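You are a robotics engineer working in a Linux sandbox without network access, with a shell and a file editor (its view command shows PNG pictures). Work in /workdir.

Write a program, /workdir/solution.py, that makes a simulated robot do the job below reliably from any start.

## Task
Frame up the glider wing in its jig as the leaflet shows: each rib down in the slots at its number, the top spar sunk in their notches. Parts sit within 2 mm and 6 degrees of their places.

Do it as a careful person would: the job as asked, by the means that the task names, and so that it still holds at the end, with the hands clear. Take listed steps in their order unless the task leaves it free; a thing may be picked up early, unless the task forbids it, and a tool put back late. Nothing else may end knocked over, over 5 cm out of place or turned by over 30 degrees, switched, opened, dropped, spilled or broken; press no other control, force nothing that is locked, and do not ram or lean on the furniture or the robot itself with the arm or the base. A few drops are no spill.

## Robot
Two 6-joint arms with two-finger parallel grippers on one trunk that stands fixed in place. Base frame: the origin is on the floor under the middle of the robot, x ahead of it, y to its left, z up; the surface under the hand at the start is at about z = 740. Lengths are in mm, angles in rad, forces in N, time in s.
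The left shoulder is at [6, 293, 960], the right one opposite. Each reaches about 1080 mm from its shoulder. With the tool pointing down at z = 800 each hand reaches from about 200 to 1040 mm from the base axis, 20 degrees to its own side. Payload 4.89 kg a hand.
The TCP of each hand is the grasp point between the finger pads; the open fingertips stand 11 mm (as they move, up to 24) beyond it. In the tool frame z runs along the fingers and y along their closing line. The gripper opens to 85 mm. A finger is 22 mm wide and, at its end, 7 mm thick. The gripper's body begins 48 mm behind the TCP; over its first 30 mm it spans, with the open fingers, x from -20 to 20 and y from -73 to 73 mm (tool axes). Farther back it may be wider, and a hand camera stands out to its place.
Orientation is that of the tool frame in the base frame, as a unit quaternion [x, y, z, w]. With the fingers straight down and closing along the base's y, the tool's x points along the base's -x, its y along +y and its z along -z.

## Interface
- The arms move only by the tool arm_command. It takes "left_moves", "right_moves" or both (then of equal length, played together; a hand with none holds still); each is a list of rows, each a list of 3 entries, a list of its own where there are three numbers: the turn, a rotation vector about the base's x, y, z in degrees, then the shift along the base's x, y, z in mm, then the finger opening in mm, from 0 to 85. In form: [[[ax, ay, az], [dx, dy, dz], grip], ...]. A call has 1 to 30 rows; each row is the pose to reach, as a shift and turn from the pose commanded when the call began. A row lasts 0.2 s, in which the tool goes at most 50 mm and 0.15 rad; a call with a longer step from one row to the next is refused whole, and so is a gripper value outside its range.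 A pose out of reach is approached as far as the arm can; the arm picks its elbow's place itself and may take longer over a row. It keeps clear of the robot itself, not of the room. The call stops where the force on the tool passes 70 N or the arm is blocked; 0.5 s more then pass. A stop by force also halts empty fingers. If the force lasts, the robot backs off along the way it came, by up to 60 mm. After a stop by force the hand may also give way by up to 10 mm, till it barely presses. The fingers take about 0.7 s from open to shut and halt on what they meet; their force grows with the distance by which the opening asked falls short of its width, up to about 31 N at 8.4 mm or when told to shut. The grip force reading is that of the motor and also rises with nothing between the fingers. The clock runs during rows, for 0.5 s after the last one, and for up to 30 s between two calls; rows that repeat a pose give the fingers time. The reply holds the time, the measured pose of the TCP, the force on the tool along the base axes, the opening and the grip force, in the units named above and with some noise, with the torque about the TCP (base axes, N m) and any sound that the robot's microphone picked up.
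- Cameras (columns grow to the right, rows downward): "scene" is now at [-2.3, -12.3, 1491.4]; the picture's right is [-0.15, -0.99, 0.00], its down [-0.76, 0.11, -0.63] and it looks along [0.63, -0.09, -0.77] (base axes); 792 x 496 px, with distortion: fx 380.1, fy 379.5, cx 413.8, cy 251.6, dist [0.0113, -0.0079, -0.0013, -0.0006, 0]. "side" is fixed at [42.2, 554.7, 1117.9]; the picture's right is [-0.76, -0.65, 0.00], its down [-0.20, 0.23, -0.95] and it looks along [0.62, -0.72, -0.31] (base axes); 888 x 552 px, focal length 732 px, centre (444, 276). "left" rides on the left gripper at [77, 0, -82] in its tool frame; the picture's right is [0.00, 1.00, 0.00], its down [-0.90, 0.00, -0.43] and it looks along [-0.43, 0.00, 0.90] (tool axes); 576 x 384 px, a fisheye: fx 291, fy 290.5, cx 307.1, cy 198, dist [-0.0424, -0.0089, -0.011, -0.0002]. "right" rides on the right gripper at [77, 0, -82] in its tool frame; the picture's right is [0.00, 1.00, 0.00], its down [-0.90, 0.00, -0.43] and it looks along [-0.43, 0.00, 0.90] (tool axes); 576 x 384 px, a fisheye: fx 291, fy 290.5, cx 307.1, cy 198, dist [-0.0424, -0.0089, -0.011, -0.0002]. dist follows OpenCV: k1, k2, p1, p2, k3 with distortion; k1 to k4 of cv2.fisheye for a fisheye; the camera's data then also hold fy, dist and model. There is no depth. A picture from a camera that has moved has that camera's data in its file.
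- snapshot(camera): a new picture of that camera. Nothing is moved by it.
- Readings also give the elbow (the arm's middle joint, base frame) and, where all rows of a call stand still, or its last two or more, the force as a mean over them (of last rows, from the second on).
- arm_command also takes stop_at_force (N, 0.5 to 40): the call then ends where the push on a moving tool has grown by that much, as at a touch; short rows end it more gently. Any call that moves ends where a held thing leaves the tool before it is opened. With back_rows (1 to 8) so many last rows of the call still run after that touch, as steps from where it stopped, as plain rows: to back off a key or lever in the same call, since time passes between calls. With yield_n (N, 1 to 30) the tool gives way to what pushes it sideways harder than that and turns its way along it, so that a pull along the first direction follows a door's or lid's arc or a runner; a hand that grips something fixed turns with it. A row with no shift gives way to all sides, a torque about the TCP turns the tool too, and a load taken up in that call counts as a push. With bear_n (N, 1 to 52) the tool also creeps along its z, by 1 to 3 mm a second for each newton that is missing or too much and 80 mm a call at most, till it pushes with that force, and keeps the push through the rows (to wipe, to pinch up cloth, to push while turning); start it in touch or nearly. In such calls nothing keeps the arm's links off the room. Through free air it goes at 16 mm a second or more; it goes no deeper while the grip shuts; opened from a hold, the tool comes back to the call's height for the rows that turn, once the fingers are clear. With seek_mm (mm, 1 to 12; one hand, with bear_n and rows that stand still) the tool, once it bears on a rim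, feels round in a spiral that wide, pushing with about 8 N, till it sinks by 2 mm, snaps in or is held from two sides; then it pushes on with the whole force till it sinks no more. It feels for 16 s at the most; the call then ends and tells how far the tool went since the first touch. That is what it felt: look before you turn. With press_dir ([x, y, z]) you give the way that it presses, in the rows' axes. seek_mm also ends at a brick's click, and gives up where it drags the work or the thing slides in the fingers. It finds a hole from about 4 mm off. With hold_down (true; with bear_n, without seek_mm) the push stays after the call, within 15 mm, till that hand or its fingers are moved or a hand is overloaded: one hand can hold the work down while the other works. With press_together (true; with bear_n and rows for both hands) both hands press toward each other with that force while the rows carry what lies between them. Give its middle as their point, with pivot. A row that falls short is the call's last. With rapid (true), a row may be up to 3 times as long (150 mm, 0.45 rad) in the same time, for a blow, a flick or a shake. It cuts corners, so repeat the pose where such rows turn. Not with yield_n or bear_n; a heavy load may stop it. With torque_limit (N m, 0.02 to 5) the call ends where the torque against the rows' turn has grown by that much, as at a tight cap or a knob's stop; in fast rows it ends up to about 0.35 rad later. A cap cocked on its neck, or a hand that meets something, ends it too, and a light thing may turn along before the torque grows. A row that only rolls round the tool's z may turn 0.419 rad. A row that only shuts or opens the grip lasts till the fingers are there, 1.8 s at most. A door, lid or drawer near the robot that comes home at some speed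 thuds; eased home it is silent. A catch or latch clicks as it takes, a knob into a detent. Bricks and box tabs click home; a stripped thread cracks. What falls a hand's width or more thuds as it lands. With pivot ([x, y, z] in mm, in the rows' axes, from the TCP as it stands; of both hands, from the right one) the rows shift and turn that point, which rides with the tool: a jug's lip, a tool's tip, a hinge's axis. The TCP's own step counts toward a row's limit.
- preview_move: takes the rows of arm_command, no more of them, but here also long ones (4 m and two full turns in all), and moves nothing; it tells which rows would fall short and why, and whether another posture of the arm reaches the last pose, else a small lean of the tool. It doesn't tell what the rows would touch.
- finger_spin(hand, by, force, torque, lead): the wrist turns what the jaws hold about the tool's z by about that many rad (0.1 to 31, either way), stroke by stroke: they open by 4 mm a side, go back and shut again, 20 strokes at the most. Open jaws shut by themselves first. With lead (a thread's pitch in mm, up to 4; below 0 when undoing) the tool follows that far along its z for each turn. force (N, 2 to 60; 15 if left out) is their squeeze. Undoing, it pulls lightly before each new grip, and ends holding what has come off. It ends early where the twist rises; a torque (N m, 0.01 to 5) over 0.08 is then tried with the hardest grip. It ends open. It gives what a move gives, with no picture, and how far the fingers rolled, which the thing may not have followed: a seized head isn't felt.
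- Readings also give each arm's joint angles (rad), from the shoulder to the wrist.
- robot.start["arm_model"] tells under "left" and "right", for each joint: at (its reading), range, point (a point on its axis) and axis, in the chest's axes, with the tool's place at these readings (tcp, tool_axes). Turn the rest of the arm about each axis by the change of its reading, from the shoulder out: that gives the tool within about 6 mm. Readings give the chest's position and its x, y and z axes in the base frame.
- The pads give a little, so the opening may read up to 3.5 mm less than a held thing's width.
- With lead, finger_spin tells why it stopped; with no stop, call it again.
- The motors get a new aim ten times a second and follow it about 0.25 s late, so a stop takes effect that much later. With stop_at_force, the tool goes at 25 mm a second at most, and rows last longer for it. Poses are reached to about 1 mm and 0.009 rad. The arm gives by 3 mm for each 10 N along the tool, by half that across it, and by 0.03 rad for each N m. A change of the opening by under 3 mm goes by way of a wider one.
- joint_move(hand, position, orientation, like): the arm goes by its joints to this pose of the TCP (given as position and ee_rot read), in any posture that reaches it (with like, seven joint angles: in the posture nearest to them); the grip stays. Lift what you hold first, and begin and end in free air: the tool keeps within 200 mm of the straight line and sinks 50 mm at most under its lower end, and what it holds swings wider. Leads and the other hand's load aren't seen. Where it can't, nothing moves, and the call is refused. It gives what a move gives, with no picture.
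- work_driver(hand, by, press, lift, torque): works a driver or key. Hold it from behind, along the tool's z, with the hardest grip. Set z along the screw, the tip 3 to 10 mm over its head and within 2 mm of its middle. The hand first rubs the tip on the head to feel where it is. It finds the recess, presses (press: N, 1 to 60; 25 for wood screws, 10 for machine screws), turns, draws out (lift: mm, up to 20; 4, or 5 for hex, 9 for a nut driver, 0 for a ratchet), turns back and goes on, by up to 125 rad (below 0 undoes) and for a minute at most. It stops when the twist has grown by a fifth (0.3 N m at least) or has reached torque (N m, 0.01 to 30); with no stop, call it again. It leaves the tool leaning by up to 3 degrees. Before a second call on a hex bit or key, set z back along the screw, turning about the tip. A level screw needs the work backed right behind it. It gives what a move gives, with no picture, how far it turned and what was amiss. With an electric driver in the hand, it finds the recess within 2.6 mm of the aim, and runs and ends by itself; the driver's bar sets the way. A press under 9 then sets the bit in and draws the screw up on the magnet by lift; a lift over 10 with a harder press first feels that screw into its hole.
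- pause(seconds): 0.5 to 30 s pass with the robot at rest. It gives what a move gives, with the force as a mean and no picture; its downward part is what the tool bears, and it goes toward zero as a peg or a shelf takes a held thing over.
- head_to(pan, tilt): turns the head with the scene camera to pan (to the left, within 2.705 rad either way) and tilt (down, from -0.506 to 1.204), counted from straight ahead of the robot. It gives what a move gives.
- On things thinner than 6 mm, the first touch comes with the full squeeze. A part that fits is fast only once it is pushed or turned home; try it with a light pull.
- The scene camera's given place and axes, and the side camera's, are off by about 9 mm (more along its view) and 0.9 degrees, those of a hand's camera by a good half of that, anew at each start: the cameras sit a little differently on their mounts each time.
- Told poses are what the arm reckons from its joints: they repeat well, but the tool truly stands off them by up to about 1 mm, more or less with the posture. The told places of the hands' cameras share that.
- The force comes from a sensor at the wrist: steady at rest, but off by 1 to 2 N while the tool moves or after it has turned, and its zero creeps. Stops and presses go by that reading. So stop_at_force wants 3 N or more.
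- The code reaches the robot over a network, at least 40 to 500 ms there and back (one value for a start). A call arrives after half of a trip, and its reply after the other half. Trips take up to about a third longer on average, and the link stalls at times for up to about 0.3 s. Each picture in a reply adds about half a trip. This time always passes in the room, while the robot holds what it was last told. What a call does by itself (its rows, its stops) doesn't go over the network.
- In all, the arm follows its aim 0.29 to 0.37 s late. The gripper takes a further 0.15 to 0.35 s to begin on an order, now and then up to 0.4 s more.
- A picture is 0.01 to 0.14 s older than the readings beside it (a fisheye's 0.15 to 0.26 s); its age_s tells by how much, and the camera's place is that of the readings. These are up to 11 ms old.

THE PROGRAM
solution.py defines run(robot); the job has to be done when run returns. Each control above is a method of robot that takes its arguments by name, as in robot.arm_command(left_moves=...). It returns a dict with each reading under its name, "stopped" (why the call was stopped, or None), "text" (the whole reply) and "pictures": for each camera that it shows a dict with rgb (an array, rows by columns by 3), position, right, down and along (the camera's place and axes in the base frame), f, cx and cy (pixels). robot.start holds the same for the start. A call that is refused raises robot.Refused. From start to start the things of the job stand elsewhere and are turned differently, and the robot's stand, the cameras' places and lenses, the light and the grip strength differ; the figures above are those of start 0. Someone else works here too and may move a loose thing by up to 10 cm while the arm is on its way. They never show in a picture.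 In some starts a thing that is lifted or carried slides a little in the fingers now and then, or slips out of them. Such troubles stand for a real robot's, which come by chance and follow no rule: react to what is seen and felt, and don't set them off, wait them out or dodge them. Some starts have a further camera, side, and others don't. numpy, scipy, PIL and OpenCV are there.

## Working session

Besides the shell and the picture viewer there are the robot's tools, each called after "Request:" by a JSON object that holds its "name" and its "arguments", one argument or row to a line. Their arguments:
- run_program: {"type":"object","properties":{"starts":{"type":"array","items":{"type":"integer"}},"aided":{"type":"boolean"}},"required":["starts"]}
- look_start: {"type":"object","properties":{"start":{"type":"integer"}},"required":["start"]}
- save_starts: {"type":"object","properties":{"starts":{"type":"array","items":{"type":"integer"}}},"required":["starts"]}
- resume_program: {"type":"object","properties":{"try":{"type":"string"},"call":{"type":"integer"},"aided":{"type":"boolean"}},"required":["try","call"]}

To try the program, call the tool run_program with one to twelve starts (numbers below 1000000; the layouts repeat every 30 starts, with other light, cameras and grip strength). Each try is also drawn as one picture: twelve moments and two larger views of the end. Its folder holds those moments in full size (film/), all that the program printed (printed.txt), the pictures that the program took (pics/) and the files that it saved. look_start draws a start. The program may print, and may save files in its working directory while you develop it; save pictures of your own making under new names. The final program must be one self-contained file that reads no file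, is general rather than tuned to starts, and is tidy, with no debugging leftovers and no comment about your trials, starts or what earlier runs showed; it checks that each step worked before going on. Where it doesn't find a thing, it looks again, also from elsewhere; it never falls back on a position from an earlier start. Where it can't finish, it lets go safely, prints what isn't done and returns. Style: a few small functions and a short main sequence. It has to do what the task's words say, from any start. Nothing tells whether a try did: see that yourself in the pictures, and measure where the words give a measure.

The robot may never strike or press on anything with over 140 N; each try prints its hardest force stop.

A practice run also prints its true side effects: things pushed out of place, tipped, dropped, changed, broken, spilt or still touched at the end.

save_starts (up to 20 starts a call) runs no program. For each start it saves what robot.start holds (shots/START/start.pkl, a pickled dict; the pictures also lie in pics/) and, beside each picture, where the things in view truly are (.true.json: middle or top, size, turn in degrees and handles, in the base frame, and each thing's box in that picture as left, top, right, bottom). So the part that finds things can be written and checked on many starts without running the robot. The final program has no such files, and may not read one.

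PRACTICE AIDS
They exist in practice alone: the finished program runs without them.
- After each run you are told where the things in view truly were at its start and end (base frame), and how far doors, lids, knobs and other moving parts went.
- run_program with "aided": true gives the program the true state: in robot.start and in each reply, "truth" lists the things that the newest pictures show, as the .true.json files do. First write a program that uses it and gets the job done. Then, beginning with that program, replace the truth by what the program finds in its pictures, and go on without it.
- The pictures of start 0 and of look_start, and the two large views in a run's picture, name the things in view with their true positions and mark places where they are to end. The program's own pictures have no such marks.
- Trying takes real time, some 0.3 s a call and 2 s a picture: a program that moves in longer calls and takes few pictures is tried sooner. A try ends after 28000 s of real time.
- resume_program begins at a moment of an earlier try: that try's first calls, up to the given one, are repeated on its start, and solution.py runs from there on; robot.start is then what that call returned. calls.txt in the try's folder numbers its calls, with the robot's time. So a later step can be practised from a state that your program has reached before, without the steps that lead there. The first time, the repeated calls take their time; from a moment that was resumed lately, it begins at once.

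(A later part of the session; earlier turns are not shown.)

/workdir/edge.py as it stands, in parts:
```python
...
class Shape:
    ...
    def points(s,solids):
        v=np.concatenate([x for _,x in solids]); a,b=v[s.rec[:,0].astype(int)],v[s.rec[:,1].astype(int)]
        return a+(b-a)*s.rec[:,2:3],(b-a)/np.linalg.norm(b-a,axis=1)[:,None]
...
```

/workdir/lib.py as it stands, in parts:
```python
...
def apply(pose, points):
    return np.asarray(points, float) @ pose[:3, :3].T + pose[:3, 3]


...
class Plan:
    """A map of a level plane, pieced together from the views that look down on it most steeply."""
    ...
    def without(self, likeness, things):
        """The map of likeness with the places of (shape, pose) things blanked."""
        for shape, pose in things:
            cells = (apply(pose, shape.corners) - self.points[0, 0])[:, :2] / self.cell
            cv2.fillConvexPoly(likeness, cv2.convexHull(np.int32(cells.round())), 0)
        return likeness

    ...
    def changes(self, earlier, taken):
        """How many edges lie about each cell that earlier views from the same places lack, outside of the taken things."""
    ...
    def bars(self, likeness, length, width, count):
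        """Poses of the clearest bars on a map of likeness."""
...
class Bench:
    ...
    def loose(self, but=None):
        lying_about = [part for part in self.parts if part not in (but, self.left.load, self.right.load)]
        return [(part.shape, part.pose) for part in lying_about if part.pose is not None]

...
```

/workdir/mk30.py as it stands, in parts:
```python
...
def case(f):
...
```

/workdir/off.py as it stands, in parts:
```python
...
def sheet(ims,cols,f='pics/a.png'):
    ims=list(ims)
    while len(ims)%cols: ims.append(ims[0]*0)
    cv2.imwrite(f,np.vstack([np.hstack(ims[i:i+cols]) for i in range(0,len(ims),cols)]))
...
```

```bash
cd /workdir && cat src/a_geom.py src/b_model.py src/d_arm.py
```

```text
"""Frame up the glider wing: leading edge, bottom spar, trailing edge, ribs 1 to 6, top spar.

The right hand does the work; the left hand's camera watches each part over the jig.
Things are located by fitting the edges of solid models to the hands' pictures.
Poses are 4 x 4 matrices, lengths are in mm and angles in degrees.
"""
from collections import namedtuple
from functools import cache
from itertools import chain, product

import cv2
import numpy as np
from numpy.linalg import inv, norm
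from scipy import ndimage
from scipy.optimize import least_squares, linear_sum_assignment
from scipy.spatial import ConvexHull
from scipy.spatial.transform import Rotation

TABLE_Z = 740.0


class Trouble(Exception):
    """A step did not work."""


# ---------------------------------------------------------------- poses

def shift(x=0.0, y=0.0, z=0.0):
    pose = np.eye(4)
    pose[:3, 3] = x, y, z
    return pose


def turn(x=0.0, y=0.0, z=0.0):
    pose = np.eye(4)
    pose[:3, :3] = cv2.Rodrigues(np.radians([x, y, z]))[0]
    return pose


def from_vector(vector):
    return shift(*vector[:3]) @ turn(*vector[3:])


def to_vector(pose):
    return np.r_[pose[:3, 3], Rotation.from_matrix(pose[:3, :3]).as_rotvec(degrees=True)]


def apply(pose, points):
    return np.asarray(points, float) @ pose[:3, :3].T + pose[:3, 3]


def offset(pose, origin):
    """Shift and turn, in base axes, that lead from origin to pose."""
    return np.r_[pose[:3, 3] - origin[:3, 3], to_vector(pose @ inv(origin))[3:]]


def heading(pose):
    return np.degrees(np.arctan2(pose[1, 0], pose[0, 0]))


def roll_of(pose):
    return np.degrees(np.arctan2(pose[2, 1], pose[2, 2]))


def levelled(pose):
    return shift(*pose[:3, 3]) @ turn(z=heading(pose))


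def unit(vectors):
    return vectors / (norm(vectors, axis=-1, keepdims=True) + 1e-12)


def best(scored, enough=np.inf):
    """The (score, thing) with the highest score, or the first whose score is enough."""
    top = -np.inf, None
    for item in scored:
        top = item if item[0] > top[0] else top
        if top[0] > enough:
            break
    return top


DOWN = turn(y=180)


# ---------------------------------------------------------------- solid models

# Rough colours of faces that look up and of faces that look sideways.
MAT = ((60, 100, 82), (60, 100, 82))
PAPER = ((215, 215, 215), (85, 70, 45))
SHIM = ((105, 108, 115), (42, 42, 44))
RED = ((195, 88, 58), (95, 38, 22))
BALSA = ((215, 198, 165), (112, 96, 70))
SPRUCE = ((205, 168, 110), (110, 85, 48))
PLY = ((190, 162, 122), (80, 64, 42))
BURNT = ((112, 88, 66), (65, 48, 35))
BLACK = ((35, 35, 35), (30, 30, 30))


class Shape:
    """A union of convex solids, each given as (colours, corners), with points along its edges."""

    def __init__(self, solids, spacing=3.0, flanks=None):
        self.solids = solids
        self.corners = np.concatenate([corners for _, corners in solids])
        hulls = [ConvexHull(corners) for _, corners in solids]
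        self.planes = [np.unique(hull.equations.round(5) + 0.0, axis=0) for hull in hulls]
        self.paints = [np.array([flanks if flanks and abs(plane[1]) > 0.9 else colours for plane in planes])
                       for (colours, _), planes in zip(solids, self.planes)]
        self.bounds = np.c_[np.r_[np.eye(3), -np.eye(3)], np.r_[-self.corners.max(0), self.corners.min(0)]]
        samples = np.array([sample for hull in hulls for sample in edge_samples(hull, spacing)])
        points, tangents, first, second = samples.transpose(1, 0, 2)
        outer, inner = self.distance(points + 0.05 * (first + second)) > 0, False
        for face, other in ((first, second), (second, first)):
            onward = 0.1 * unit(other - face * (face * other).sum(1, keepdims=True))
            outer &= self.distance(points + onward - 0.05 * face) > 0
            inner |= (self.distance(points + 0.1 * face + onward) < 0) & (self.distance(points + 0.1 * face - onward) > 0)
        self.points, self.tangents = points[outer | inner], tangents[outer | inner]
        stretch = np.digitize(self.points[:, 0], np.sort(self.corners[:, 0])[[0, -1]] + (15, -15))
        self.ends = (stretch - 1) * (np.abs(self.tangents[:, 0]) > 0.8)  # -1 or 1 on the long edges near either end

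    def slices(self, count):
        return np.array_split(self.points[self.points[:, 0].argsort()], count)

    def distance(self, points):
        """A lower bound of each point's distance from the shape, negative inside."""
        return np.min([(planes[:, :3] @ points.T + planes[:, 3:]).max(0) for planes in self.planes], axis=0)


def edge_samples(hull, spacing):
    """Yield point, direction and the two faces' normals along the edges of a convex solid."""
    normals = hull.equations[:, :3]
    for a, neighbours in enumerate(hull.neighbors):
        for b in neighbours:
            if a < b and normals[a] @ normals[b] < 0.99999:
                start, end = hull.points[np.intersect1d(hull.simplices[a], hull.simplices[b])]
                length = norm(end - start)
                count = max(round(length / spacing), min(int(length / 1.7), 4))
                for share in np.arange(1, count + 1) / (count + 1):
                    yield start + share * (end - start), (end - start) / length, normals[a], normals[b]


def box(xs, ys, zs):
    return np.array([[x, y, z] for x in xs for y in ys for z in zs], float)


def red_block(x, y, half_x, half_y, top, angle=0.0):
    corners = np.r_[box((-half_x, half_x), (-half_y, half_y), (-8, top - 1.5)),
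                    box((1.5 - half_x, half_x - 1.5), (1.5 - half_y, half_y - 1.5), (top,))]
    return RED, apply(shift(x, y) @ turn(z=angle), corners)


# The jig's frame: origin in the middle of the spar's bed, x to the trailing edge, y to rib 1.
STATIONS = 125.0 - 50.0 * np.arange(6)
TAPER = 0.18
SWEEP = np.degrees(np.arctan(TAPER))
BED_HEIGHT = 20.0


def jig_shape():
    solids = [(PAPER, box((-64.6, 128.4), (-151.5, 151.5), (-BED_HEIGHT, -8)))]
    solids += [(SHIM, box((-47, 88.5 + TAPER * y), (y - 7, y + 7), (-8, 0))) for y in STATIONS]
    for y in (-100, 100):
        solids += [red_block(x, y, 3, 7, top) for x, top in ((-47.5, 7), (-27.5, 7), (-6.5, 5), (6.5, 5))]
        solids += [red_block(x + TAPER * y, y, 3, 7, 5, -SWEEP) for x in (62, 88.9)]
        solids += [red_block(x, 1.3875 * y, half, 3.25, top)
                   for x, half, top in ((-37.5, 7.5, 7), (0, 4, 5), (75.5 + 0.247 * y, 11, 5))]
    return Shape(solids)


def fingertip(opening):
    """How far the fingertips stand beyond the TCP."""
    return np.sqrt(57.15 ** 2 - (opening / 2 - 4.9) ** 2) - 32.7


@cache
def gripper_shape(opening):
    half, tip = opening / 2, fingertip(opening)
    linkage = [(half + 1, tip - 37), (half + 13, tip - 37), (half + 31, tip - 47), (69, -72), (69, -92), (6, -80)]
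    finger = [box((-11, 11), (half, half + 7.5), (tip - 38, tip)),
              box((-8, 8), (half + 7, half + 14), (tip - 38, tip - 6)),
              np.array([[x, y, z] for x in (-19.5, 19.5) for y, z in linkage])]
    body = [box((-40, 40), (-42, 42), (-240, -64)), box((40, 105), (-20, 20), (-135, -92))]
    return Shape([(BLACK, corners) for corners in finger + [c * [1, -1, 1] for c in finger] + body], spacing=5)


def prism(profile, xs):
    return np.array([[x, y, z] for x in xs for y, z in profile], float)


def slotted_strip(body, slot_end, slot_mouth):
    """Solids of a strip along x; its profile is given as (y, z) points."""
    (y0, z0), (y1, z1) = slot_end, slot_mouth
    solids = [prism([*body, slot_end, (y0, 0)], (-135, 135))]
    for high, low in zip([135, *(STATIONS - 1.7)], [*(STATIONS + 1.7), -135]):
        solids.append(np.r_[prism([(y0, 0), (y1, 0), (y1, z1 - 1), (y0, z0 - 1)], (low, high)),
                            prism([slot_end, slot_mouth], (low + 1, high - 1))])
    return solids


def leading_edge_shape():
    nose = [(-5.6, 0), (-6.5, 4), (-5.1, 7), (-2.6, 10.1)]
    return Shape([(BALSA, corners) for corners in slotted_strip(nose, (1.7, 12.4), (6.6, 14.6))])


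def trailing_edge_shape():
    solids = slotted_strip([(10, 0), (10, 2)], (-4.2, 6), (-10.1, 7.4))
    return Shape([(BALSA, apply(turn(z=SWEEP), c - np.outer(c[:, 0], [0, TAPER, 0]))) for c in solids])


NOSE_X = -35.7


def rib_shape(length):
    tail = NOSE_X + length
    back = [(tail * share, z) for share, z in ((0.2, 19.8), (0.4, 17.4), (0.7, 12.3), (1, 6))]
    outlines = ([(NOSE_X, 0), (NOSE_X, 12.7), (-24, 17.3), (-13, 20.2), (-3.3, 21), (-3.3, 0)],
                [(-3.3, 6.3), (-3.3, 15), (3.3, 15), (3.3, 6.3)], [(3.3, 0), (3.3, 21), *back, (tail, 0)])
    return Shape([(BURNT, prism(outline, (-1.5, 1.5))[:, [1, 0, 2]]) for outline in outlines], 2.0, flanks=BALSA)


JIG = jig_shape()
RESTS = Shape([(PLY, box((-72, 72), (y - 6, y + 6), (-12, 0))) for y in (-85, 85)]
              + [(PLY, box((-8, 8), (-79, 79), (-12, -9)))])
RACK_SLOTS = np.arange(-80, 81, 32)
RACK = Shape([(PLY, box(xs, (-38, 38), (-10, 0))) for xs in zip([-98, *RACK_SLOTS + 1.9], [*RACK_SLOTS - 1.9, 98])]
             + [(BURNT, box((-98, 98), (-38, 38), (-10, -6)))])
LEAFLET = Shape([((PAPER[0], PAPER[0]), apply(turn(x=-28), box((-210, 210), (0, 2), (0, 297))))], spacing=6)
SPAR = Shape([(SPRUCE, box((-135, 135), (-3, 3), (0, 6)))])


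class Part:
    """A piece of the wing: x runs along it, y across its width, z up from its underside."""

    def __init__(self, name, shape, width, home, entry, tip_z, rolls):
        self.name, self.shape, self.width = name, shape, width
        self.home = home  # its place in the jig
        self.entry = entry  # how far over that place its guides begin
        self.tip_z = tip_z  # how far down on it the fingertips reach
        self.rolls = rolls  # the turns about its length in which it can lie
        self.is_rib = name.startswith("rib")
        self.length = np.ptp(shape.corners[:, 0])
        self.middle = (shape.corners.min(0) + shape.corners.max(0)) / 2
        self.pose = None
        self.missed = []  # the spots along it at which a grip has failed

    def twist(self, angle):
        """A turn about the part's own length."""
        return shift(*self.middle) @ turn(x=angle) @ shift(*-self.middle)

    def rolled(self, roll):
        """The pose in which the part lies on the plane z = 0 with its middle over the origin."""
        corners = apply(turn(x=roll), self.shape.corners)
        low, high = corners.min(0), corners.max(0)
        return shift(*-(low + high)[:2] / 2, -low[2]) @ turn(x=roll)


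def wing_parts():
    """The parts in the leaflet's order."""
    spanwise = turn(z=-90)
    return [Part("leading edge", leading_edge_shape(), 13, shift(-37.5) @ spanwise, 7, -2.5, (0, -90, 153, 135, 105, 50, -45, -140)),
            Part("bottom spar", SPAR, 6, spanwise, 5, -2.5, (0, 45)),
            Part("trailing edge", trailing_edge_shape(), 19.7, shift(75.5) @ turn(z=-SWEEP) @ spanwise, 5, -4, (0, -166, 90, 22, -22, 170, -145)),
            *[Part(f"rib {k + 1}", rib_shape(128.7 - 9 * k), 3, shift(0, y), 14.6, 8.5, (90, -90, 45, -45, 0))
              for k, y in enumerate(STATIONS)],
            Part("top spar", SPAR, 6, shift(z=15) @ spanwise, 6, -2.5, (0, 45))]


# ---------------------------------------------------------------- arms

def yaw_and_lean(tool):
    """Split the tool's attitude into a turn about the vertical and a lean away from it."""
    axis = np.cross([0, 0, -1], tool[:3, 2])
    lean = unit(axis) * np.degrees(np.arctan2(norm(axis), -tool[2, 2]))
    return (heading(turn(*-lean) @ tool @ DOWN) + 165) % 360 - 165, lean


def path(origin, goal, step=45):
    """Tool poses on the way to the goal; the wrist never turns through its end stop."""
    (yaw0, lean0), (yaw1, lean1) = yaw_and_lean(origin), yaw_and_lean(goal)
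    start, end = np.r_[origin[:3, 3], lean0, yaw0], np.r_[goal[:3, 3], lean1, yaw1]
    way = end - start
    count = int(max(norm(way[:3]) / step, (norm(way[3:6]) + abs(way[6])) / 8)) + 1
    return [from_vector(v[:6]) @ turn(z=v[6]) @ DOWN for v in np.linspace(start, end, count + 1)[1:]] + [goal]


MOUNT = shift(77, 0, -82) @ turn(y=-25.5) @ turn(z=90)


def camera_at(frame, lean):
    """The tool pose with its camera at the frame's origin; a lean of 25 makes it look down the frame's z."""
    return frame @ turn(y=lean) @ DOWN @ shift(*-MOUNT[:3, 3])


class Arm:
    """One arm; both share the newest readings."""

    def __init__(self, robot, side, readings):
        self.robot, self.side, self.readings = robot, side, readings
        self.base = np.add(readings["chest position"], readings["arm_model"][side]["point"][0])
        self.opening = 85.0
        self.mount_error, self.gains = np.eye(4), np.ones(3)  # of its camera
        self.frame = np.eye(4)  # corrects the poses that the arm reckons from its joints
        self.play = np.zeros(3)  # between the tool's place as told with a picture and as read
        self.load, self.in_hand = None, None

    def read(self, name):
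        return np.array(self.readings[f"{self.side}_{name}"], float)

    @property
    def pose(self):
        attitude = Rotation.from_quat(self.read("ee_rot")).as_rotvec(degrees=True)
        return self.frame @ shift(*self.read("position") + self.play) @ turn(*attitude)

    @property
    def width(self):
        return float(self.read("gripper_width"))

    @property
    def solid(self):
        return gripper_shape(round(self.width)), self.pose

    def reaches(self, tool):
        wrist = apply(tool, (0, 0, -240))
        return norm(wrist - self.base) < 895 and -120 < yaw_and_lean(tool)[0] < (150 if self.side == "right" else 100)

    def bulk(self, tool):
        """Points on the gripper and on its load, with the tool at this pose."""
        points = gripper_shape(round(max(self.width, self.opening))).points
        if self.load:
            points = np.r_[points, apply(self.in_hand, self.load.shape.points)]
        return apply(tool, points)

    def check_load(self):
        if self.load and self.width < 1.2:
            self.load.pose, self.load = None, None
            raise Trouble("it slipped out of the fingers")

    def follow(self, poses, **options):
        """Go through the poses; tell whether nothing stopped the arm."""
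        origin, *poses = inv(self.frame) @ [self.pose, *poses]
        for first in range(0, len(poses), 30):
            steps = [offset(pose, origin) for pose in poses[first:first + 30]]
            rows = [[step[3:].tolist(), step[:3].tolist(), float(self.opening)] for step in steps]
            try:
                self.readings.update(self.robot.arm_command(**{f"{self.side}_moves": rows}, **options))
            except self.robot.Refused as refusal:
                raise Trouble(f"a move was refused ({refusal})") from refusal
            self.check_load()
            if self.readings["stopped"]:
                return False
            origin = poses[first + len(rows) - 1]
        return True

    def move(self, goal, step=45, **options):
        return self.follow(path(self.pose, goal, step), **options)

    def feel(self, goal, force=6):
        """Move slowly to the goal; tell whether a touch ended the move."""
        return not self.move(goal, 5, stop_at_force=force)

    def grip(self, opening):
        self.opening = opening
        self.follow([self.pose] * 3)

    def look(self):
        view = View(self.robot.snapshot(camera=self.side)["pictures"][self.side], self.gains)
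        self.play = (view.told @ inv(MOUNT))[:3, 3] - self.read("position")
        view.pose = self.frame @ view.told @ self.mount_error
        view.hand = gripper_shape(round(self.width)), inv(MOUNT @ self.mount_error)
        return view
```

```bash
cd /workdir && cat src/c_see.py src/c_zfit.py src/c_zz.py src/z_dev.py exp_drop.py
```

```text
# ---------------------------------------------------------------- pictures

class View:
    """A picture with its camera."""

    def __init__(self, picture, gains=1.0):
        self.rgb = np.float32(np.multiply(picture["rgb"], gains))
        self.light = 255 * (self.rgb / 255) ** 1.4
        self.focal = np.array([picture["f"], picture.get("fy", picture["f"])])
        self.centre = np.array([picture["cx"], picture["cy"]])
        self.fisheye = picture.get("model") == "fisheye"
        self.dist = np.asarray(picture.get("dist", np.zeros(4)))[:4 if self.fisheye else 2]
        self.told = shift(*picture["position"])
        self.told[:3, :3] = Rotation.from_matrix(np.c_[picture["right"], picture["down"], picture["along"]]).as_matrix()
        self.pose = self.told
        self.hand = None

    @property
    def eye(self):
        return self.pose[:3, 3]

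    def stretch(self, radius):
        return np.polyval(np.r_[self.dist[::-1], 1], np.minimum(radius, 1.25) ** 2)

    def project(self, points):
        local = (points - self.eye) @ self.pose[:3, :3]
        across = np.hypot(local[..., 0], local[..., 1]) + 1e-9
        angle = np.arctan2(across, local[..., 2])
        radius = angle if self.fisheye else np.tan(np.minimum(angle, 1.4))
        return self.centre + self.focal * local[..., :2] * (radius * self.stretch(radius) / across)[..., None]

    def scene(self, things):
        """The things together with the camera's own gripper."""
        return [*things, (self.hand[0], self.pose @ self.hand[1])]

    def covers(self, pixels):
        inside = ((pixels > 4) & (pixels < np.array(self.rgb.shape[1::-1]) - 5)).all(-1)
        return inside & (norm(pixels - self.centre, axis=-1) < self.focal[0] * (0.96 if self.fisheye else 2))

    def unhidden(self, things):
        """0 where the picture shows the things or the camera's own fingers, 1 elsewhere."""
        mask = np.ones(self.rgb.shape[:2], np.float32)

        def blank(corners, rim):
            hull = cv2.convexHull(np.int32(self.project(corners)))
            cv2.polylines(cv2.fillConvexPoly(mask, hull, 0), [hull], True, 0, 2 * rim)

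        for _, corners in self.hand[0].solids[:6] if self.hand else []:
            blank(apply(self.pose @ self.hand[1], corners), 6)
        for shape, pose in things:
            for piece in shape.slices(6):
                blank(apply(pose, piece), 2)
        return mask

    def sample(self, points, hiding=()):
        """The colours seen at a grid of points, and whether each is in sight."""
        pixels = np.float32(self.project(points))
        return (cv2.remap(self.rgb, pixels, None, cv2.INTER_LINEAR),
                cv2.remap(self.unhidden(hiding), pixels, None, cv2.INTER_NEAREST) * self.covers(pixels))


def edges(rgb):
    """How steeply the colour changes across each of eight directions."""
    dy, dx = np.gradient(np.log(rgb + 20), axis=(0, 1))
    return np.dstack([np.abs(np.cos(a) * dy - np.sin(a) * dx).max(2) for a in np.arange(8, dtype="f") * np.pi / 8])


class Plan:
    """A map of a level plane, pieced together from the views that look down on it most steeply."""

    def __init__(self, views, centre, half_x, half_y, cell):
        x, y = np.meshgrid(np.arange(-half_x, half_x, cell), np.arange(-half_y, half_y, cell))
        self.views, self.cell, self.points = views, cell, np.dstack([x, y, 0 * x]) + centre
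        colours, seen = zip(*(view.sample(self.points) for view in views))
        weights = np.array(seen) * [unit(view.eye - self.points)[..., 2] ** 60 for view in views]
        self.weights = weights / (weights.sum(0) + 1e-30)
        self.rgb = np.float32((self.weights[..., None] * colours).sum(0))
        self.warmth = np.log((self.rgb[..., 0] + 10) / (self.rgb[..., 1] + 10))

    def kernel(self, outlines, angle):
        """Mean over the turned outlines less the mean over a rim around them."""
        flat = [apply(turn(z=angle), corners)[:, :2] / self.cell for corners in outlines]
        reach = round(8 / self.cell)
        half = np.abs(np.concatenate(flat)).max(0).astype(int) + reach + 2
        inner = np.zeros(2 * half[::-1] + 1, np.float32)
        for corners in flat:
            cv2.fillConvexPoly(inner, cv2.convexHull(np.int32((corners + half) * 16)), 1, shift=4)
        outer = cv2.dilate(inner, cv2.getStructuringElement(cv2.MORPH_ELLIPSE, (2 * reach + 1,) * 2)) - inner
        return inner / inner.sum() - outer / outer.sum()

    def without(self, likeness, things):
        """The map of likeness with the places of (shape, pose) things blanked."""
        for shape, pose in things:
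            cells = (apply(pose, shape.corners) - self.points[0, 0])[:, :2] / self.cell
            cv2.fillConvexPoly(likeness, cv2.convexHull(np.int32(cells.round())), 0)
        return likeness

    def spot(self, likeness, outlines, angles, reach=np.inf):
        """Score and rough pose of outlines on a map of how much each cell looks like them."""
        found, near = [], np.uint8(norm(self.points - self.points.mean((0, 1)), axis=2) < reach)
        for angle in angles:
            scores = cv2.filter2D(np.float32(likeness), -1, self.kernel(outlines, angle), borderType=cv2.BORDER_REPLICATE)
            _, score, _, cell = cv2.minMaxLoc(scores, near)
            found.append((score, shift(*self.points[cell[::-1]]) @ turn(z=angle)))
        return best(found)

    def jig(self, angles=range(0, 360, 3), reach=np.inf):
        blocks = [corners for colours, corners in JIG.solids if colours is RED]
        return self.spot(np.interp(self.warmth - np.median(self.warmth), (0.15, 0.55), (0, 1)), blocks, angles, reach)

    def stand(self, shape, taken, angles):
        bare = self.without(np.interp(self.warmth, (-0.2, 0.05), (0, 1)), taken)
        return self.spot(bare, [corners for _, corners in shape.solids if corners[:, 2].max() > -8], angles)[1]

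    def leaflet(self, taken, tint):
        """The leaflet's foot, where the green of the mat or the yellow of the table gives way to the tint of its paper."""
        paper = np.exp(-((np.log((self.rgb[..., 0] + 10) / (self.rgb[..., 2] + 10)) - tint) / 0.1) ** 2)
        return self.spot(self.without(paper, taken), [box((-210, 210), (0, 30), (0,))], range(-120, -59), 260)[1]

    def wood(self, taken):
        """How much each cell looks like pale wood, leaving out the things that are taken."""
        warm = np.interp(self.warmth, (-0.1, -0.02, 0.3, 0.45), (0, 1, 1, 0))
        return self.without(warm * np.interp(self.rgb[..., 0], (90, 130), (0, 1)), taken)

    def changes(self, earlier, taken):
        """How many edges lie about each cell that earlier views from the same places lack, outside of the taken things."""
        total = 0
        for view, before, weight in zip(self.views, earlier, self.weights):
            (now, free), (then, _) = view.sample(self.points, taken), before.sample(self.points)
            gain = edges(now) - 1.3 * cv2.dilate(edges(then), None)
            total += weight * free * np.interp(gain, (0.02, 0.08), (0, 1)).mean(2)
        return np.minimum(6 * cv2.GaussianBlur(total, None, 5 / self.cell), 1)

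    def bars(self, likeness, length, width, count):
        """Poses of the clearest bars on a map of likeness."""
        layers, size = np.float32(np.dstack([self.rgb, likeness])), int(np.hypot(*likeness.shape))
        side, long, found = round((width / 2 + 3.5) / self.cell), round(length / self.cell) | 1, []
        for angle in np.arange(0, 180, 400 / length):
            frame = shift(*np.array(likeness.shape[::-1]) / 2) @ turn(z=angle) @ shift(-size / 2, -size / 2)
            turned = cv2.blur(cv2.warpAffine(layers, inv(frame)[:2, [0, 1, 3]], (size, size)), (5, 1))
            up, down = (turned - np.roll(turned, k, axis=0) for k in (-side, side))
            both, *each = (cv2.transform(square, np.float32([[1, 1, 1, 0]])) for square in (up * down, up ** 2, down ** 2))
            contrast = both.clip(0) / np.sqrt(np.maximum(*each) + 1)
            ridge = turned[..., 3] * contrast / (contrast + 18)
            thick, longer = round(width / 2 / self.cell) | 1, round(1.25 * long) | 1
            score = 2.5 * cv2.blur(ridge, (long, thick)) - 1.5 * cv2.blur(ridge, (longer, thick)) * longer / long
            for _ in range(3):
                _, top, _, cell = cv2.minMaxLoc(score)
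                found.append((top, shift(*self.points[0, 0] + self.cell * apply(frame, (*cell, 0))) @ turn(z=angle)))
                cv2.ellipse(score, (cell, (long, 3 * side), 0), 0, -1)
        chosen = []
        for top, pose in sorted(found, key=lambda bar: -bar[0]):
            if all(norm((inv(other) @ pose)[:2, 3] / (length / 3, 9)) > 1 for other in chosen):
                chosen.append(pose)
                if len(chosen) == count:
                    break
        return chosen


# ---------------------------------------------------------------- fitting models to pictures

def entry(planes, eye, rays):
    """Where rays enter a convex solid (inf for a miss), and through which face."""
    slope = planes[:, :3] @ rays.T + 1e-12
    depth = -(planes[:, :3] @ eye + planes[:, 3])[:, None] / slope
    fronts = np.where(slope < 0, depth, 0)
    near = fronts.max(0)
    return np.where(near < np.where(slope > 0, depth, np.inf).min(0), near, np.inf), fronts.argmax(0)


def distance(things, points):
    return np.min([shape.distance(apply(inv(pose), points)) for shape, pose in things], axis=0)


def cast(things, eye, rays):
    """Depth and expected colour along each ray; the colour is nan where no thing is met."""
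    depth, colour = np.full(len(rays), 1e4), np.full((len(rays), 3), np.nan)
    for shape, pose in things:
        origin, local = apply(inv(pose), eye), rays @ pose[:3, :3]
        near = np.flatnonzero(entry(shape.bounds, origin, local)[0] < depth)
        for paints, planes in zip(shape.paints, shape.planes if len(near) else []):
            reach, face = entry(planes, origin, local[near])
            hit = (reach > 0) & (reach < depth[near])
            upward = np.clip(1.3 * planes[face[hit], :3] @ pose[2, :3], 0, 1)[:, None]
            depth[near[hit]] = reach[hit]
            colour[near[hit]] = upward * paints[face[hit], 0] + (1 - upward) * paints[face[hit], 1]
    return depth, colour


def steps_across(view, things, rays, across):
    """The colours met on a fan of four rays across each edge point, and the three steps between them."""
    probes = rays + np.array([-1, -0.25, 0.25, 1])[:, None, None] * across / view.focal[0]
    depth, colour = cast(view.scene(things), view.eye, probes.reshape(-1, 3))
    depth, colour = depth.reshape(4, -1), colour.reshape(4, -1, 3)
    steps = norm(np.diff(np.where(np.isnan(colour), MAT[0], colour), axis=0), axis=2)
    return colour, np.maximum(steps, 36.0 * (np.abs(np.diff(depth, axis=0)) > [[25], [4], [25]]))


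class Outline:
    """The edge points of a shape that a view should show, with the colour step expected across each."""

    def __init__(self, view, shape, pose, others, margin=1.8):
        points, tangents = apply(pose, shape.points), shape.tangents @ pose[:3, :3].T
        rays, things = unit(points - view.eye), [(shape, pose), *others]
        index = np.flatnonzero(view.covers(view.project(points)) & (np.abs((rays * tangents).sum(1)) < 0.93))
        index = index[cast(view.scene(things), view.eye, rays[index])[0] > norm(points[index] - view.eye, axis=1) - 0.3]
        across = unit(np.cross(rays, tangents))
        colour, steps = steps_across(view, things, rays[index], margin * across[index])
        clean = (steps[1] > 35) & (np.maximum(steps[0], steps[2]) < 0.45 * steps[1])
        self.view, colours, index = view, colour[1:3, clean], index[clean]
        rows = np.r_[np.arange(len(index)), np.flatnonzero(shape.ends[index])]
        self.worth = np.where(np.arange(len(rows)) < len(index), 1.0, -1.0)  # -1: beyond an end, where no edge belongs
        self.colours, index = colours[:, rows], index[rows]
        self.tangents, self.end, self.fan = shape.tangents[index], shape.ends[index], (rays[index], 2 * across[index])
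        self.points = shape.points[index] + np.outer(self.end * (self.worth < 0), (17, 0, 0))

    def discount(self, others):
        """Let points count for less where the other things would show an edge anyway."""
        self.worth[steps_across(self.view, others, *self.fan)[1].max(0) > 35] *= 0.35

    def profiles(self, pose, offsets):
        """Strength of the picture's edges across each point, and how well their colour steps agree."""
        pixels = self.view.project(apply(pose, self.points))
        along = unit(self.view.project(apply(pose, self.points + 0.1 * self.tangents)) - pixels)
        normals = along[:, ::-1] * [-1, 1]
        grid = pixels[:, None] + offsets[:, None] * normals[:, None]
        light = sum(cv2.remap(self.view.light, np.float32(grid + k * along[:, None]), None, cv2.INTER_CUBIC)
                    for k in (-0.6, 0.6)) / 2
        slope = ndimage.gaussian_filter1d(light, 2.5, axis=1, order=1) * 4
        seen = 255 * (np.maximum(light, 0) / 255) ** (1 / 1.4)
        colours = np.where(np.isnan(self.colours), seen[:, [0, -1]].transpose(1, 0, 2), self.colours)
        step = colours[1] - colours[0]
        step /= np.maximum(norm(step, axis=1, keepdims=True), 80)
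        agreement = np.clip(1.2 - norm(step, axis=1)[:, None] + (unit(slope) * step[:, None]).sum(2), 0, 1)
        warmth = ndimage.maximum_filter1d((seen[..., 0] + 5) / (seen[..., 2] + 5), 11, axis=1)
        needed = np.interp(np.fmax(*self.colours[..., 0] / self.colours[..., 2]), (1.3, 1.8), (0.8, 1.16))
        agreement *= np.interp(warmth - needed[:, None], (-0.07, 0.05), (0, 1))
        return pixels, normals, norm(slope, axis=2), agreement

    def match(self, pose, reach):
        """Find each point's edge within reach pixels of where the pose puts it."""
        offsets = np.arange(-reach - 2, reach + 2.01, 0.25)
        pixels, self.normals, strength, agreement = self.profiles(pose, offsets)
        peaks = (strength >= ndimage.maximum_filter1d(strength, 3, axis=1)) & (np.abs(offsets) <= reach)
        merit = peaks * strength * agreement
        best, rows = (merit * np.exp(-0.5 * (offsets / reach) ** 2)).argmax(1), np.arange(len(pixels))
        before, peak, after = (strength[rows, best + k] for k in (-1, 0, 1))
        exact = offsets[best] + np.clip(0.125 * (before - after) / np.minimum(before - 2 * peak + after, -1e-6), -1, 1)
        self.found = pixels + exact[:, None] * self.normals
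        self.trust = np.clip((merit[rows, best] - 2) / 5, 0, 1)

    def misses(self, pose):
        return ((self.view.project(apply(pose, self.points)) - self.found) * self.normals).sum(1)


def outlines(views, shape, pose, others, margin=1.8):
    made = [Outline(view, shape, pose, others, margin) for view in views]
    return [outline for outline in made if len(outline.points)]


def solve(misses, trust, start, spread, tolerance):
    """Robust least squares for a change that is expected to be zero within its spread."""
    change = np.array(start, float)
    base = misses(change)
    slopes = np.array([misses(change + 0.01 * axis) - base for axis in np.eye(len(change))]).T / 0.01
    prior = np.diag(1 / np.square(spread))
    for _ in range(8):
        miss = base + slopes @ (change - start)
        weighted = slopes.T * trust / (1 + (miss / tolerance) ** 2)
        change -= np.linalg.solve(weighted @ slopes + prior, weighted @ miss + prior @ change)
    return change


LOOSE = (10, 10, 10, 10, 10, 10)
TIGHT = (1, 1, 1, 0.1, 0.5, 0.3)


def fit(views, shape, guess, others=(), reaches=(5, 3, 2, 1.5), spread=LOOSE):
    """The pose near the guess at which the shape's edges lie on those in the views."""
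    change = np.zeros(6)
    for reach in reaches:
        pose = guess @ from_vector(change)
        seen = outlines(views, shape, pose, others, 1.8 if reach < 4 else 0.6)
        for outline in seen:
            outline.match(pose, reach)
        if seen:
            change = solve(lambda c: np.concatenate([o.misses(guess @ from_vector(c)) for o in seen]),
                           np.concatenate([o.trust * (o.worth > 0) for o in seen]), change, spread, reach / 4)
    return guess @ from_vector(change)


def share_seen(seen, pose):
    """The share of the edges that should show and do.

    The short cross edges count as much as the long ones, which have to run up to both ends and stop there.
    """
    if sum(len(outline.points) for outline in seen) < 12:
        return 0.0
    for outline in seen:
        outline.match(pose, 2.5)
    worth, end = np.concatenate([o.worth for o in seen]), np.concatenate([o.end for o in seen])
    hits = np.concatenate([o.trust * np.exp(-o.misses(pose) ** 2) for o in seen]) * worth * np.abs(worth)
    lengthwise = np.concatenate([np.abs(o.tangents[:, 0]) > 0.8 for o in seen])
    groups = (lengthwise & (worth > 0), 5), (~lengthwise, 5), (end < 0, 3), (end > 0, 3)
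    long, cross, *ends = ((hits[group].sum() + 1.5) / (worth[group].clip(0).sum() + doubt) for group, doubt in groups)
    return np.sqrt(long * cross) * np.interp(min(ends) / long, (0.15, 0.55), (0.7, 1))


def support(views, shape, pose, others=()):
    return share_seen(outlines(views, shape, pose, others), pose)


def own_support(views, shape, pose, others):
    """The share of the shape's edges that show and that the other things do not account for."""
    seen = outlines(views, shape, pose, others, 0.6)
    for outline in seen:
        outline.discount(others)
    return share_seen(seen, pose)


def wooden(views, shape, pose):
    """The share of the shape's middle line that has the warm colour of wood, or is too bright to tell."""
    line = apply(pose, [[piece.mean(0) for piece in shape.slices(16)]])
    rgb, seen = map(np.concatenate, zip(*(view.sample(line) for view in views)))
    needed = np.interp(rgb[..., 1], (150, 190, 225), (1.17, 1.06, 0.8))
    return np.average(rgb[..., 0] > needed * rgb[..., 2], weights=seen + 1e-6)


def fit_sliding(views, shape, guess, others, travel, spread):
    """Support and pose of a long shape that may lie up to travel farther along than guessed."""
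    pose = fit(views, shape, guess, others, (7, 4, 2.5), spread)
    seen = outlines(views, shape, pose, others)
    if share_seen(seen, pose) > 0.12:
        slide = max(np.arange(-travel, travel + 1, 2), key=lambda x: share_seen(seen, pose @ shift(x)))
        pose = fit(views, shape, pose @ shift(slide), others, (3, 2, 1.5), spread)
    return support(views, shape, pose, others), pose


def camera_in_jig(view, jig, others=(), reaches=(5, 3, 2, 1.5), spread=(2, 2, 1, 0.02, 0.02, 0.2)):
    """The camera's pose in the jig's frame, from the picture; None if the jig's edges do not fit."""
    seen_at = fit([view], JIG, jig, others, reaches, spread)
    return inv(seen_at) @ view.pose if support([view], JIG, seen_at, others) > 0.45 else None


def hand_eye(told, in_jig):
    """The camera's mounting error and the jig's pose that reconcile told and seen camera poses."""
    rough = levelled(told[0] @ inv(in_jig[0]))

    def misses(x):
        gaps = [to_vector(inv(rough @ from_vector(x[6:]) @ seen) @ pose @ from_vector(x[:6]))
                for pose, seen in zip(told, in_jig)]
        return np.r_[(np.array(gaps) * [1, 1, 1, 4, 4, 4]).ravel(), 0.03 * x[:3]]

    x = least_squares(misses, np.zeros(12), loss="cauchy", f_scale=2).x
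    return from_vector(x[:6]), rough @ from_vector(x[6:])


def lying(bar, length, plan, things, table_z):
    """The pose of a bar seen on the plan, lowered along the lines of sight till it rests on something."""
    ends = apply(bar, [(-length / 2, 0, 0), (length / 2, 0, 0)])
    eyes = np.array([min((view.eye for view in plan.views), key=lambda eye: norm(eye - end)) for end in ends])
    along, slopes = np.linspace(-0.5, 0.5, 60), np.linspace(-70, 70, 141)
    for _ in range(2):
        sky = ends.mean(0) + (0, 0, 5000)
        rays = unit(np.linspace(*ends, len(along)) - sky)
        ground = np.maximum(sky[2] + cast(things, sky, rays)[0] * rays[:, 2], table_z)
        middles = (ground - np.outer(slopes, along)).max(1)
        heights = middles.min() + slopes[middles.argmin()] * along[[0, -1]]
        ends = eyes + (ends - eyes) * ((heights + 6 - eyes[:, 2]) / (ends - eyes)[:, 2])[:, None]
    x, y, z = unit(ends[1] - ends[0])
    return shift(*ends.mean(0) - (0, 0, 6)) @ turn(z=np.degrees(np.arctan2(y, x))) @ turn(y=-np.degrees(np.arcsin(z)))




# ---- development recorder
import pickle as _pk, time as _tm, traceback as _tb
_run = run
NOTES = []
class _Rec:
    def __init__(s, robot):
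        s._r = robot; s.start = robot.start; s.Refused = robot.Refused; s.log = [('start', {}, robot.start)]
    def __getattr__(s, name):
        def call(**kw):
            r = getattr(s._r, name)(**kw); s.log.append((name, kw, r))
            extra = [l for l in r['text'].split('\n') if l and l != 'taken' and not l.startswith(('t:', 'left_', 'right_', 'left joints', 'right joints', 'chest', 'head'))]
            extra = [l for l in extra if not l.startswith('stops so far') and 'joint 3 at its end' not in l]
            if extra and name != 'preview_move': _out(f'  [{len(s.log)-1}] ' + ' | '.join(extra).replace('the force on the tool changed by as much as was asked; the commanded pose now lies on the row\'s line, as far along as the tool got','touch')[:230])
            return r
        return call
def _out(s):
    _F.write(s + '\n'); _F.flush()
_print = print
def print(*a):
    _out('>> ' + ' '.join(map(str, a))); _print(*a)
def _fmt(x):
    if isinstance(x, np.ndarray): return '[' + ' '.join(f'{v:.1f}' for v in x.ravel()) + ']'
    return f'{x:.2f}' if isinstance(x, (float, np.floating)) else str(x)
def note(*a, pose=None, part=None, views=(), shown=None):
    s = ' '.join(map(_fmt, a))
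    if pose is not None:
        c = apply(pose, part.middle); s += f' @{_fmt(c)} h{heading(pose):.0f} r{roll_of(pose):.0f}'
        key = 'rib' if part.is_rib else 'spar' if 'spar' in part.name else part.name
        T = [t for t in REC.log[-1][2].get('truth', []) if key in t['name'] and (not part.is_rib or abs(max(t['size']) - part.length) < 4 or t['size'][2] < 18)]
        if T:
            t = min(T, key=lambda t: norm(t['centre'] - c)); s += f" err{_fmt(c - t['centre'])} y{t['yaw']:.0f} t{t['tilt']}"
    _out(f'{len(REC.log)-1} ' + s)
    if len(views): NOTES.append((len(REC.log)-1, a[0], part.name, pose if shown is None else shown, [(v.told, v.pose, v.hand[1]) for v in views], [(p.name, p.pose) for p in BENCH.parts], [p for _, p in BENCH.fixtures + BENCH.leaflets]))
_Bench = Bench
def Bench(robot):
    global BENCH
    BENCH = _Bench(robot); return BENCH
def run(robot):
    global REC, _F
    _F = open('notes.txt', 'w')
    REC = _Rec(robot); t = _tm.process_time()
    try: _run(REC)
    except Exception: print(_tb.format_exc())
    _pk.dump(REC.log, open('log.pkl', 'wb')); _pk.dump(NOTES, open('notes.pkl', 'wb'))
    print('cpu', round(_tm.process_time() - t), 'calls', len(REC.log), 'pics', sum(l[0] == 'snapshot' for l in REC.log))


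import random
_DONE = set()
_watch, _install, _travel = watch, install, Bench.travel
def _drop(bench):
    h = bench.right; part = h.load; _DONE.add(part.name); h.load = None; h.grip(h.width + 5); h.load = part; note('DROP', part.name, h.pose[:3, 3]); h.grip(0)
def watch(bench, part):
    if part.name in HOVER and part.name not in _DONE: _drop(bench)
    _watch(bench, part)
def _trav(bench, arm, goal):
    if arm is bench.right and arm.load and arm.load.name in MID and arm.load.name not in _DONE:
        p = path(arm.pose, goal); p = p[random.randrange(len(p))].copy(); p[2, 3] = 840; p[0, 3] -= random.choice([0, 0, 170]) * (not arm.load.is_rib)
        _travel(bench, arm, p); _drop(bench)
    _travel(bench, arm, goal)
Bench.travel = _trav
_n = [f'rib {k}' for k in range(1, 7)]; random.seed(); random.shuffle(_n)
HOVER, MID = [], _n[1:2] + ['trailing edge'] + [random.choice(['leading edge', 'top spar', 'bottom spar'])]
```

```bash
cd /workdir && cat t30.py t31.py u30.py mk30.py off.py; ls c30 | tr '\n' ' '; cat nn.sh sh.py
```

```text
from mk30 import *
for f in sorted(glob.glob(f'c30/{sys.argv[2]}.pkl'))[int(sys.argv[1])::2]:
    b,part,c=case(f); t=time.time(); out=[]
    for e in (b.first_views,()):
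        A=list(on_table(b,part,c['now'],e))
        out.append(' '.join(f"{s:.2f}"+(f"*({err(part,p,c)[0]:.0f},{err(part,p,c)[1]:.0f})" if err(part,p,c)[0]<30 else '') for s,p in A))
    print(f[4:-4],part.name,'t',c['truth']['tilt'],'|',' | '.join(out),round(time.time()-t),flush=True)
from mk30 import *
for f in sorted(glob.glob(f'c30/{sys.argv[2]}.pkl'))[int(sys.argv[1])::2]:
    b,part,c=case(f)
    if len(sys.argv)>3 and sys.argv[3] not in part.name: continue
    for p0,vs in c['close']:
        t=time.time(); lib.close_looks=lambda *a: vs; s,p=confirm(b,part,p0)
        print(f[4:-4],part.name,'t',c['truth']['tilt'],f'{s:.2f} r{roll_of(p):.0f} e%.0f,%.0f'%err(part,p,c),round(time.time()-t),flush=True)
from mk30 import *
ims=[]
for f,rolls in (('022_99_161',(0,)),('022_120_144',(12,))):
    b,part,c=case(f'c30/{f}.pkl'); t=c['truth']; vs=sorted(c['now'],key=lambda v:norm(v.eye-t['centre']))[:3]; o=b.things(part)
    for r in rolls:
        g=shift(*t['centre'])@shift(z=1)@turn(z=t['yaw']-10.2)@turn(x=r)@shift(*-part.middle)
        p=fit(vs,part.shape,g,o,(2.5,2,1.5),TIGHT); s,p2=refit(b,part,vs,g,10)
        print(f,support(vs,part.shape,p,o),own_support(vs,part.shape,p,o),wooden(vs,part.shape,p),s,to_vector(inv(g)@p),to_vector(inv(g)@p2))
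    ims+=[crop(v,part,p,o,(500,600)) for v in vs]
sheet(ims,3)
from rp import *
import copy
def slim(v):
    v=copy.copy(v); v.rgb=np.float16(v.rgb); v.light=None; v.hand=(round(v.width),v.hand[1]); return v
def fat(v):
    v.rgb=np.float32(v.rgb); v.light=255*(v.rgb/255)**1.4; v.hand=gripper_shape(v.hand[0]),v.hand[1]; return v
START=None
def case(f):
    global START
    START=START or pickle.load(open('shots/0/start.pkl','rb'))
    c=pickle.load(open(f,'rb')); b=Bench(type('R',(),{'start':START})); b.jig=c['jig']
    fx=list(zip((JIG,RACK,RESTS,LEAFLET),c['fx'])); b.fixtures,b.leaflets=fx[:3],fx[3:]
    for p,(_,q) in zip(b.parts,c['parts']): p.pose=q
    part=[p for p in b.parts if p.name==c['name']][0]; part.pose=None
    b.first_views=list(map(fat,c['first'])); c['now']=list(map(fat,c['now'])); c['close']=[(p,list(map(fat,vs))) for p,vs in c['close']]
    return b,part,c
def err(part,pose,c):
    t=c['truth']; e=norm(apply(pose,part.middle)-t['centre']); tilt=np.degrees(np.arccos(pose[2,2].clip(-1,1)))
    return e, (0 if part.shape is SPAR else abs(tilt-t['tilt']))
if __name__=='__main__':
  for D in sys.argv[1:]:
    d=D[5:].replace('start',''); L=open(D+'/notes.txt').read().split('\n'); ev=[]; pend=None
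    for l in L:
        if l.startswith('>>') and 'slipped' in l: pend=l[3:].split(':')[0]
        if pend and ' fixtures ' in l: ev.append((int(l.split()[0]),pend)); pend=None
    if not ev: continue
    b,V,log=replay(d,lambda k:any(n-14<k<=n+90 for n,_ in ev)); N=pickle.load(open(D+'/notes.pkl','rb'))
    P={p.name:p for p in wing_parts()}
    for n,name in ev:
        now=[v for v in V if n-14<v.n<=n][-6:]; nt=[x for x in N if x[0]<n][-1]; part=P[name]; fx=list(N[0][6])
        if len(fx)<4: continue
        if d<'019': fx[3]=fx[3]@turn(z=-90); fx[2]=fx[2]@turn(z=90)
        known=[apply(p,P[k].middle) for k,p in nt[5] if p is not None and k!=name]
        T=truth_of(now,part); t=max(T,key=lambda t:min(norm(t['centre']-c) for c in known))
        close=[]
        for x in N:
            if x[0]>n and x[1]=='pick': break
            if n<x[0]<=n+90 and x[1]=='confirm' and x[2]==name and norm(apply(x[3],part.middle)-t['centre'])<25:
                close.append((x[3],[slim([v for v in V if v.n<=x[0] and np.allclose(v.told,told)][-1]) for told,_,_ in x[4]]))
        pickle.dump(dict(name=name,jig=b.jig,first=list(map(slim,b.first_views)),now=list(map(slim,now)),parts=nt[5],fx=fx,truth=t,close=close[:2]),open(f'c30/{d}_{n}.pkl','wb'))
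        print(d,n,name,t['centre'],t['yaw'],t['tilt'],len(close),flush=True)
import os,pickle,time,glob,sys
src=''.join(open(f).read() for f in sorted(glob.glob('src/[a-y]_*.py')))
if src!=open('lib.py').read(): open('lib.py','w').write(src)
from lib import *
np.set_printoptions(suppress=True,precision=2,linewidth=170)
def load(d,keep=None):
    log=pickle.load(open(d+'/log.pkl','rb')); V=[]; last=log[0][2]; truth={}; G={}
    for l in open(d+'/notes.txt') if os.path.exists(d+'/notes.txt') else []:
        if ' jig ' in l and l.count('[')==3: G[l.split()[2]]=int(l.split()[0]),np.array(l.split('[')[3].split(']')[0].split(),float)/100
    for n,(name,kw,r) in enumerate(log):
        if 'right_position' in r: last=r
        if name=='snapshot' and kw['camera'] in('left','right') and (keep is None or keep(n)):
            s=kw['camera']; v=View(r['pictures'][s],G[s][1] if s in G and n>G[s][0] else 1.0); v.side=s; v.n=n; v.width=last[s+'_gripper_width']; v.truth=r.get('truth',[])
            v.tool=shift(*last[s+'_position'])@turn(*Rotation.from_quat(last[s+'_ee_rot']).as_rotvec(degrees=True)); V.append(v); setE(v,np.eye(4))
    return log,V
MOUNT=shift(77,0,-82); MOUNT[:3,:3]=Rotation.from_matrix(np.c_[[0,1,0],[-.903,0,-.4293],[-.4293,0,.903]]).as_matrix()
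def setE(v,E): v.pose=v.told@E; v.hand=gripper_shape(round(v.width)),inv(MOUNT@E)
def overlay(v,items,others=(),sc=2,gam=0.8):
    a=cv2.resize(np.uint8(255*(v.rgb[...,::-1].clip(0,255)/255)**gam),None,fx=sc,fy=sc,interpolation=cv2.INTER_CUBIC)
    for k,(sh,p) in enumerate(items):
        for o in outlines([v],sh,p,[*others,*items[:k],*items[k+1:]]):
            o.match(p,2.5); h=o.trust*np.exp(-o.misses(p)**2)
            for u,g in zip(v.project(apply(p,o.points)),h): cv2.circle(a,tuple(int(round(x)) for x in (u+0.5)*sc-0.5),1,(0,255,0) if g>0.5 else (255,0,255),-1)
    return np.ascontiguousarray(a[::-1,::-1])
def sheet(ims,cols,f='pics/a.png'):
    ims=list(ims)
    while len(ims)%cols: ims.append(ims[0]*0)
    cv2.imwrite(f,np.vstack([np.hstack(ims[i:i+cols]) for i in range(0,len(ims),cols)]))
def noted(d,keep=None):
    """yield (n,kind,part,pose,views,others) of a run's notes"""
    log,V=load(d,keep and (lambda n: any(keep(n+k) for k in range(8)))); P={p.name:p for p in wing_parts()}
    for n,kind,name,pose,vs,parts,fx in pickle.load(open(d+'/notes.pkl','rb')):
        if keep and not keep(n): continue
        views=[]
        for told,p,h in vs:
            v=[v for v in V if v.n<=n and np.allclose(v.told,told)][-1]; v.pose=p; v.hand=v.hand[0],h; views.append(v)
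        others=list(zip((JIG,RACK,RESTS,LEAFLET),fx))+[(P[k].shape,p) for k,p in parts if k!=name and p is not None]
        if kind in('watch','seated'): others.append((views[0].hand[0],views[0].pose@views[0].hand[1]))
        yield n,kind,P[name],pose,views,others
def crop(v,part,pose,others,size=(570,400)):
    u=v.project(apply(pose,part.shape.points)); u=u[v.covers(u)]
    if not len(u): return np.zeros((size[1],size[0],3),np.uint8)
    lo,hi=u.min(0)-25,u.max(0)+25; sc=min(4,*(np.array(size)/(hi-lo)))
    a=overlay(v,[(part.shape,pose)],others,sc=sc)[::-1,::-1]
    return cv2.getRectSubPix(np.ascontiguousarray(a),size,tuple(map(float,((lo+hi)/2*sc).round()+.5)))[::-1,::-1].copy()
def _ss(s,d):
    s.__dict__.update(d); s.ends=(np.digitize(s.points[:, 0], np.sort(s.corners[:, 0])[[0, -1]] + (15, -15))-1)*(np.abs(s.tangents[:, 0]) > 0.8)
Shape.__setstate__=_ss
014_61_103.pkl 014_61_237.pkl 014_61_264.pkl 014_61_373.pkl 014_61_425.pkl 014_61_479.pkl 014_63_103.pkl 014_63_182.pkl 014_63_284.pkl 014_63_366.pkl 014_64_66.pkl 014_66_66.pkl 014_70_232.pkl 014_70_263.pkl 014_70_94.pkl 014_74_167.pkl 014_74_234.pkl 014_89_203.pkl 014_89_302.pkl 014_89_372.pkl 014_89_492.pkl 018_104_119.pkl 018_104_181.pkl 018_104_217.pkl 018_104_312.pkl 018_119_190.pkl 018_119_301.pkl 018_119_360.pkl 018_119_402.pkl 018_119_92.pkl 018_91_181.pkl 018_91_245.pkl 018_91_268.pkl 018_91_317.pkl 018_91_378.pkl 018_91_91.pkl 018_93_137.pkl 018_94_139.pkl 019_119_113.pkl 019_119_163.pkl 019_120_121.pkl 019_125_170.pkl 019_125_274.pkl 019_125_67.pkl 019_131_116.pkl 019_131_139.pkl 019_135_132.pkl 019_93_155.pkl 019_93_287.pkl 019_93_352.pkl 019_93_66.pkl 019_94_149.pkl 019_94_269.pkl 019_94_66.pkl 019_99_103.pkl 019_99_154.pkl 021_120_80.pkl 022_119_142.pkl 022_119_278.pkl 022_119_371.pkl 022_119_421.pkl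 022_119_92.pkl 022_120_144.pkl 022_120_66.pkl 022_131_116.pkl 022_131_315.pkl 022_135_121.pkl 022_135_176.pkl 022_135_234.pkl 022_135_274.pkl 022_135_319.pkl 022_135_410.pkl 022_135_97.pkl 022_136_116.pkl 022_138_153.pkl 022_138_267.pkl 022_138_66.pkl 022_139_103.pkl 022_139_156.pkl 022_139_222.pkl 022_99_161.pkl 022_99_66.pkl # notes of a run from a pattern on
d=runs/$(echo $1 | sed 's/_/_start/')
grep -v -e ' stand ' -e ' fixtures ' -e ' target ' -e ' force ' -e ' watch ' $d/notes.txt | awk -v a=$2 -v b=$3 '{n=$1+0; if(n>0)c=n} c>=a && c<=b' | awk '!($2=="guess" && $3<0.28)' | sed 's/hand out of reach, approached as far as the arm can//' | cut -c1-165
from off import *
ims=[]
for arg in sys.argv[1:]:
    d,ns=arg.split(':'); ns=list(map(int,ns.split(',')))
    for n,kind,part,pose,views,others in noted('runs/'+d.replace('_','_start'),lambda n,ns=list(ns): n in ns):
        if n in ns:
            ns.remove(n)
            for v in views:
                a=crop(v,part,pose,others,(430,340)); cv2.putText(a,f'{d} {n} {kind} {part.name} {support([v],part.shape,pose,others):.2f}',(4,14),0,0.45,(0,0,255),1); ims.append(a)
sheet(ims,min(4,len(ims)))
```

```bash
cd /workdir && cp -r src src_026 && cat > v1.py <<'E'
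from mk30 import *
ims=[]
for f in sys.argv[1:]:
    b,part,c=case(f'c30/{f}.pkl'); t=c['truth']
    plan = Plan(c['now'], apply(b.table, (0, 0, 16)), 360, 480, 1.5)
    ch=plan.changes(b.first_views,b.loose(part)); ch=plan.without(ch,b.leaflets)
    a=np.uint8(plan.rgb[...,::-1].clip(0,255)).copy(); m=cv2.cvtColor(np.uint8(255*ch),cv2.COLOR_GRAY2BGR)
    u=(np.array(t['centre'])-plan.points[0,0])[:2]/1.5
    for im in (a,m): cv2.circle(im,tuple(map(int,u)),3,(0,0,255),1)
    for k,bar in enumerate(plan.bars(ch,part.length,15 if part.is_rib else part.width,7)):
        e=(apply(bar,[(-part.length/2,0,0),(part.length/2,0,0)])-plan.points[0,0])[:,:2]/1.5
        cv2.line(m,tuple(map(int,e[0])),tuple(map(int,e[1])),(0,255,0) if k==0 else (255,100,0),1)
    ims+=[a,m]
sheet(ims,4)
E
python3 -c "import off"; OMP_NUM_THREADS=1 python3 v1.py 022_99_161 022_120_144
```

```text
(no output)
```

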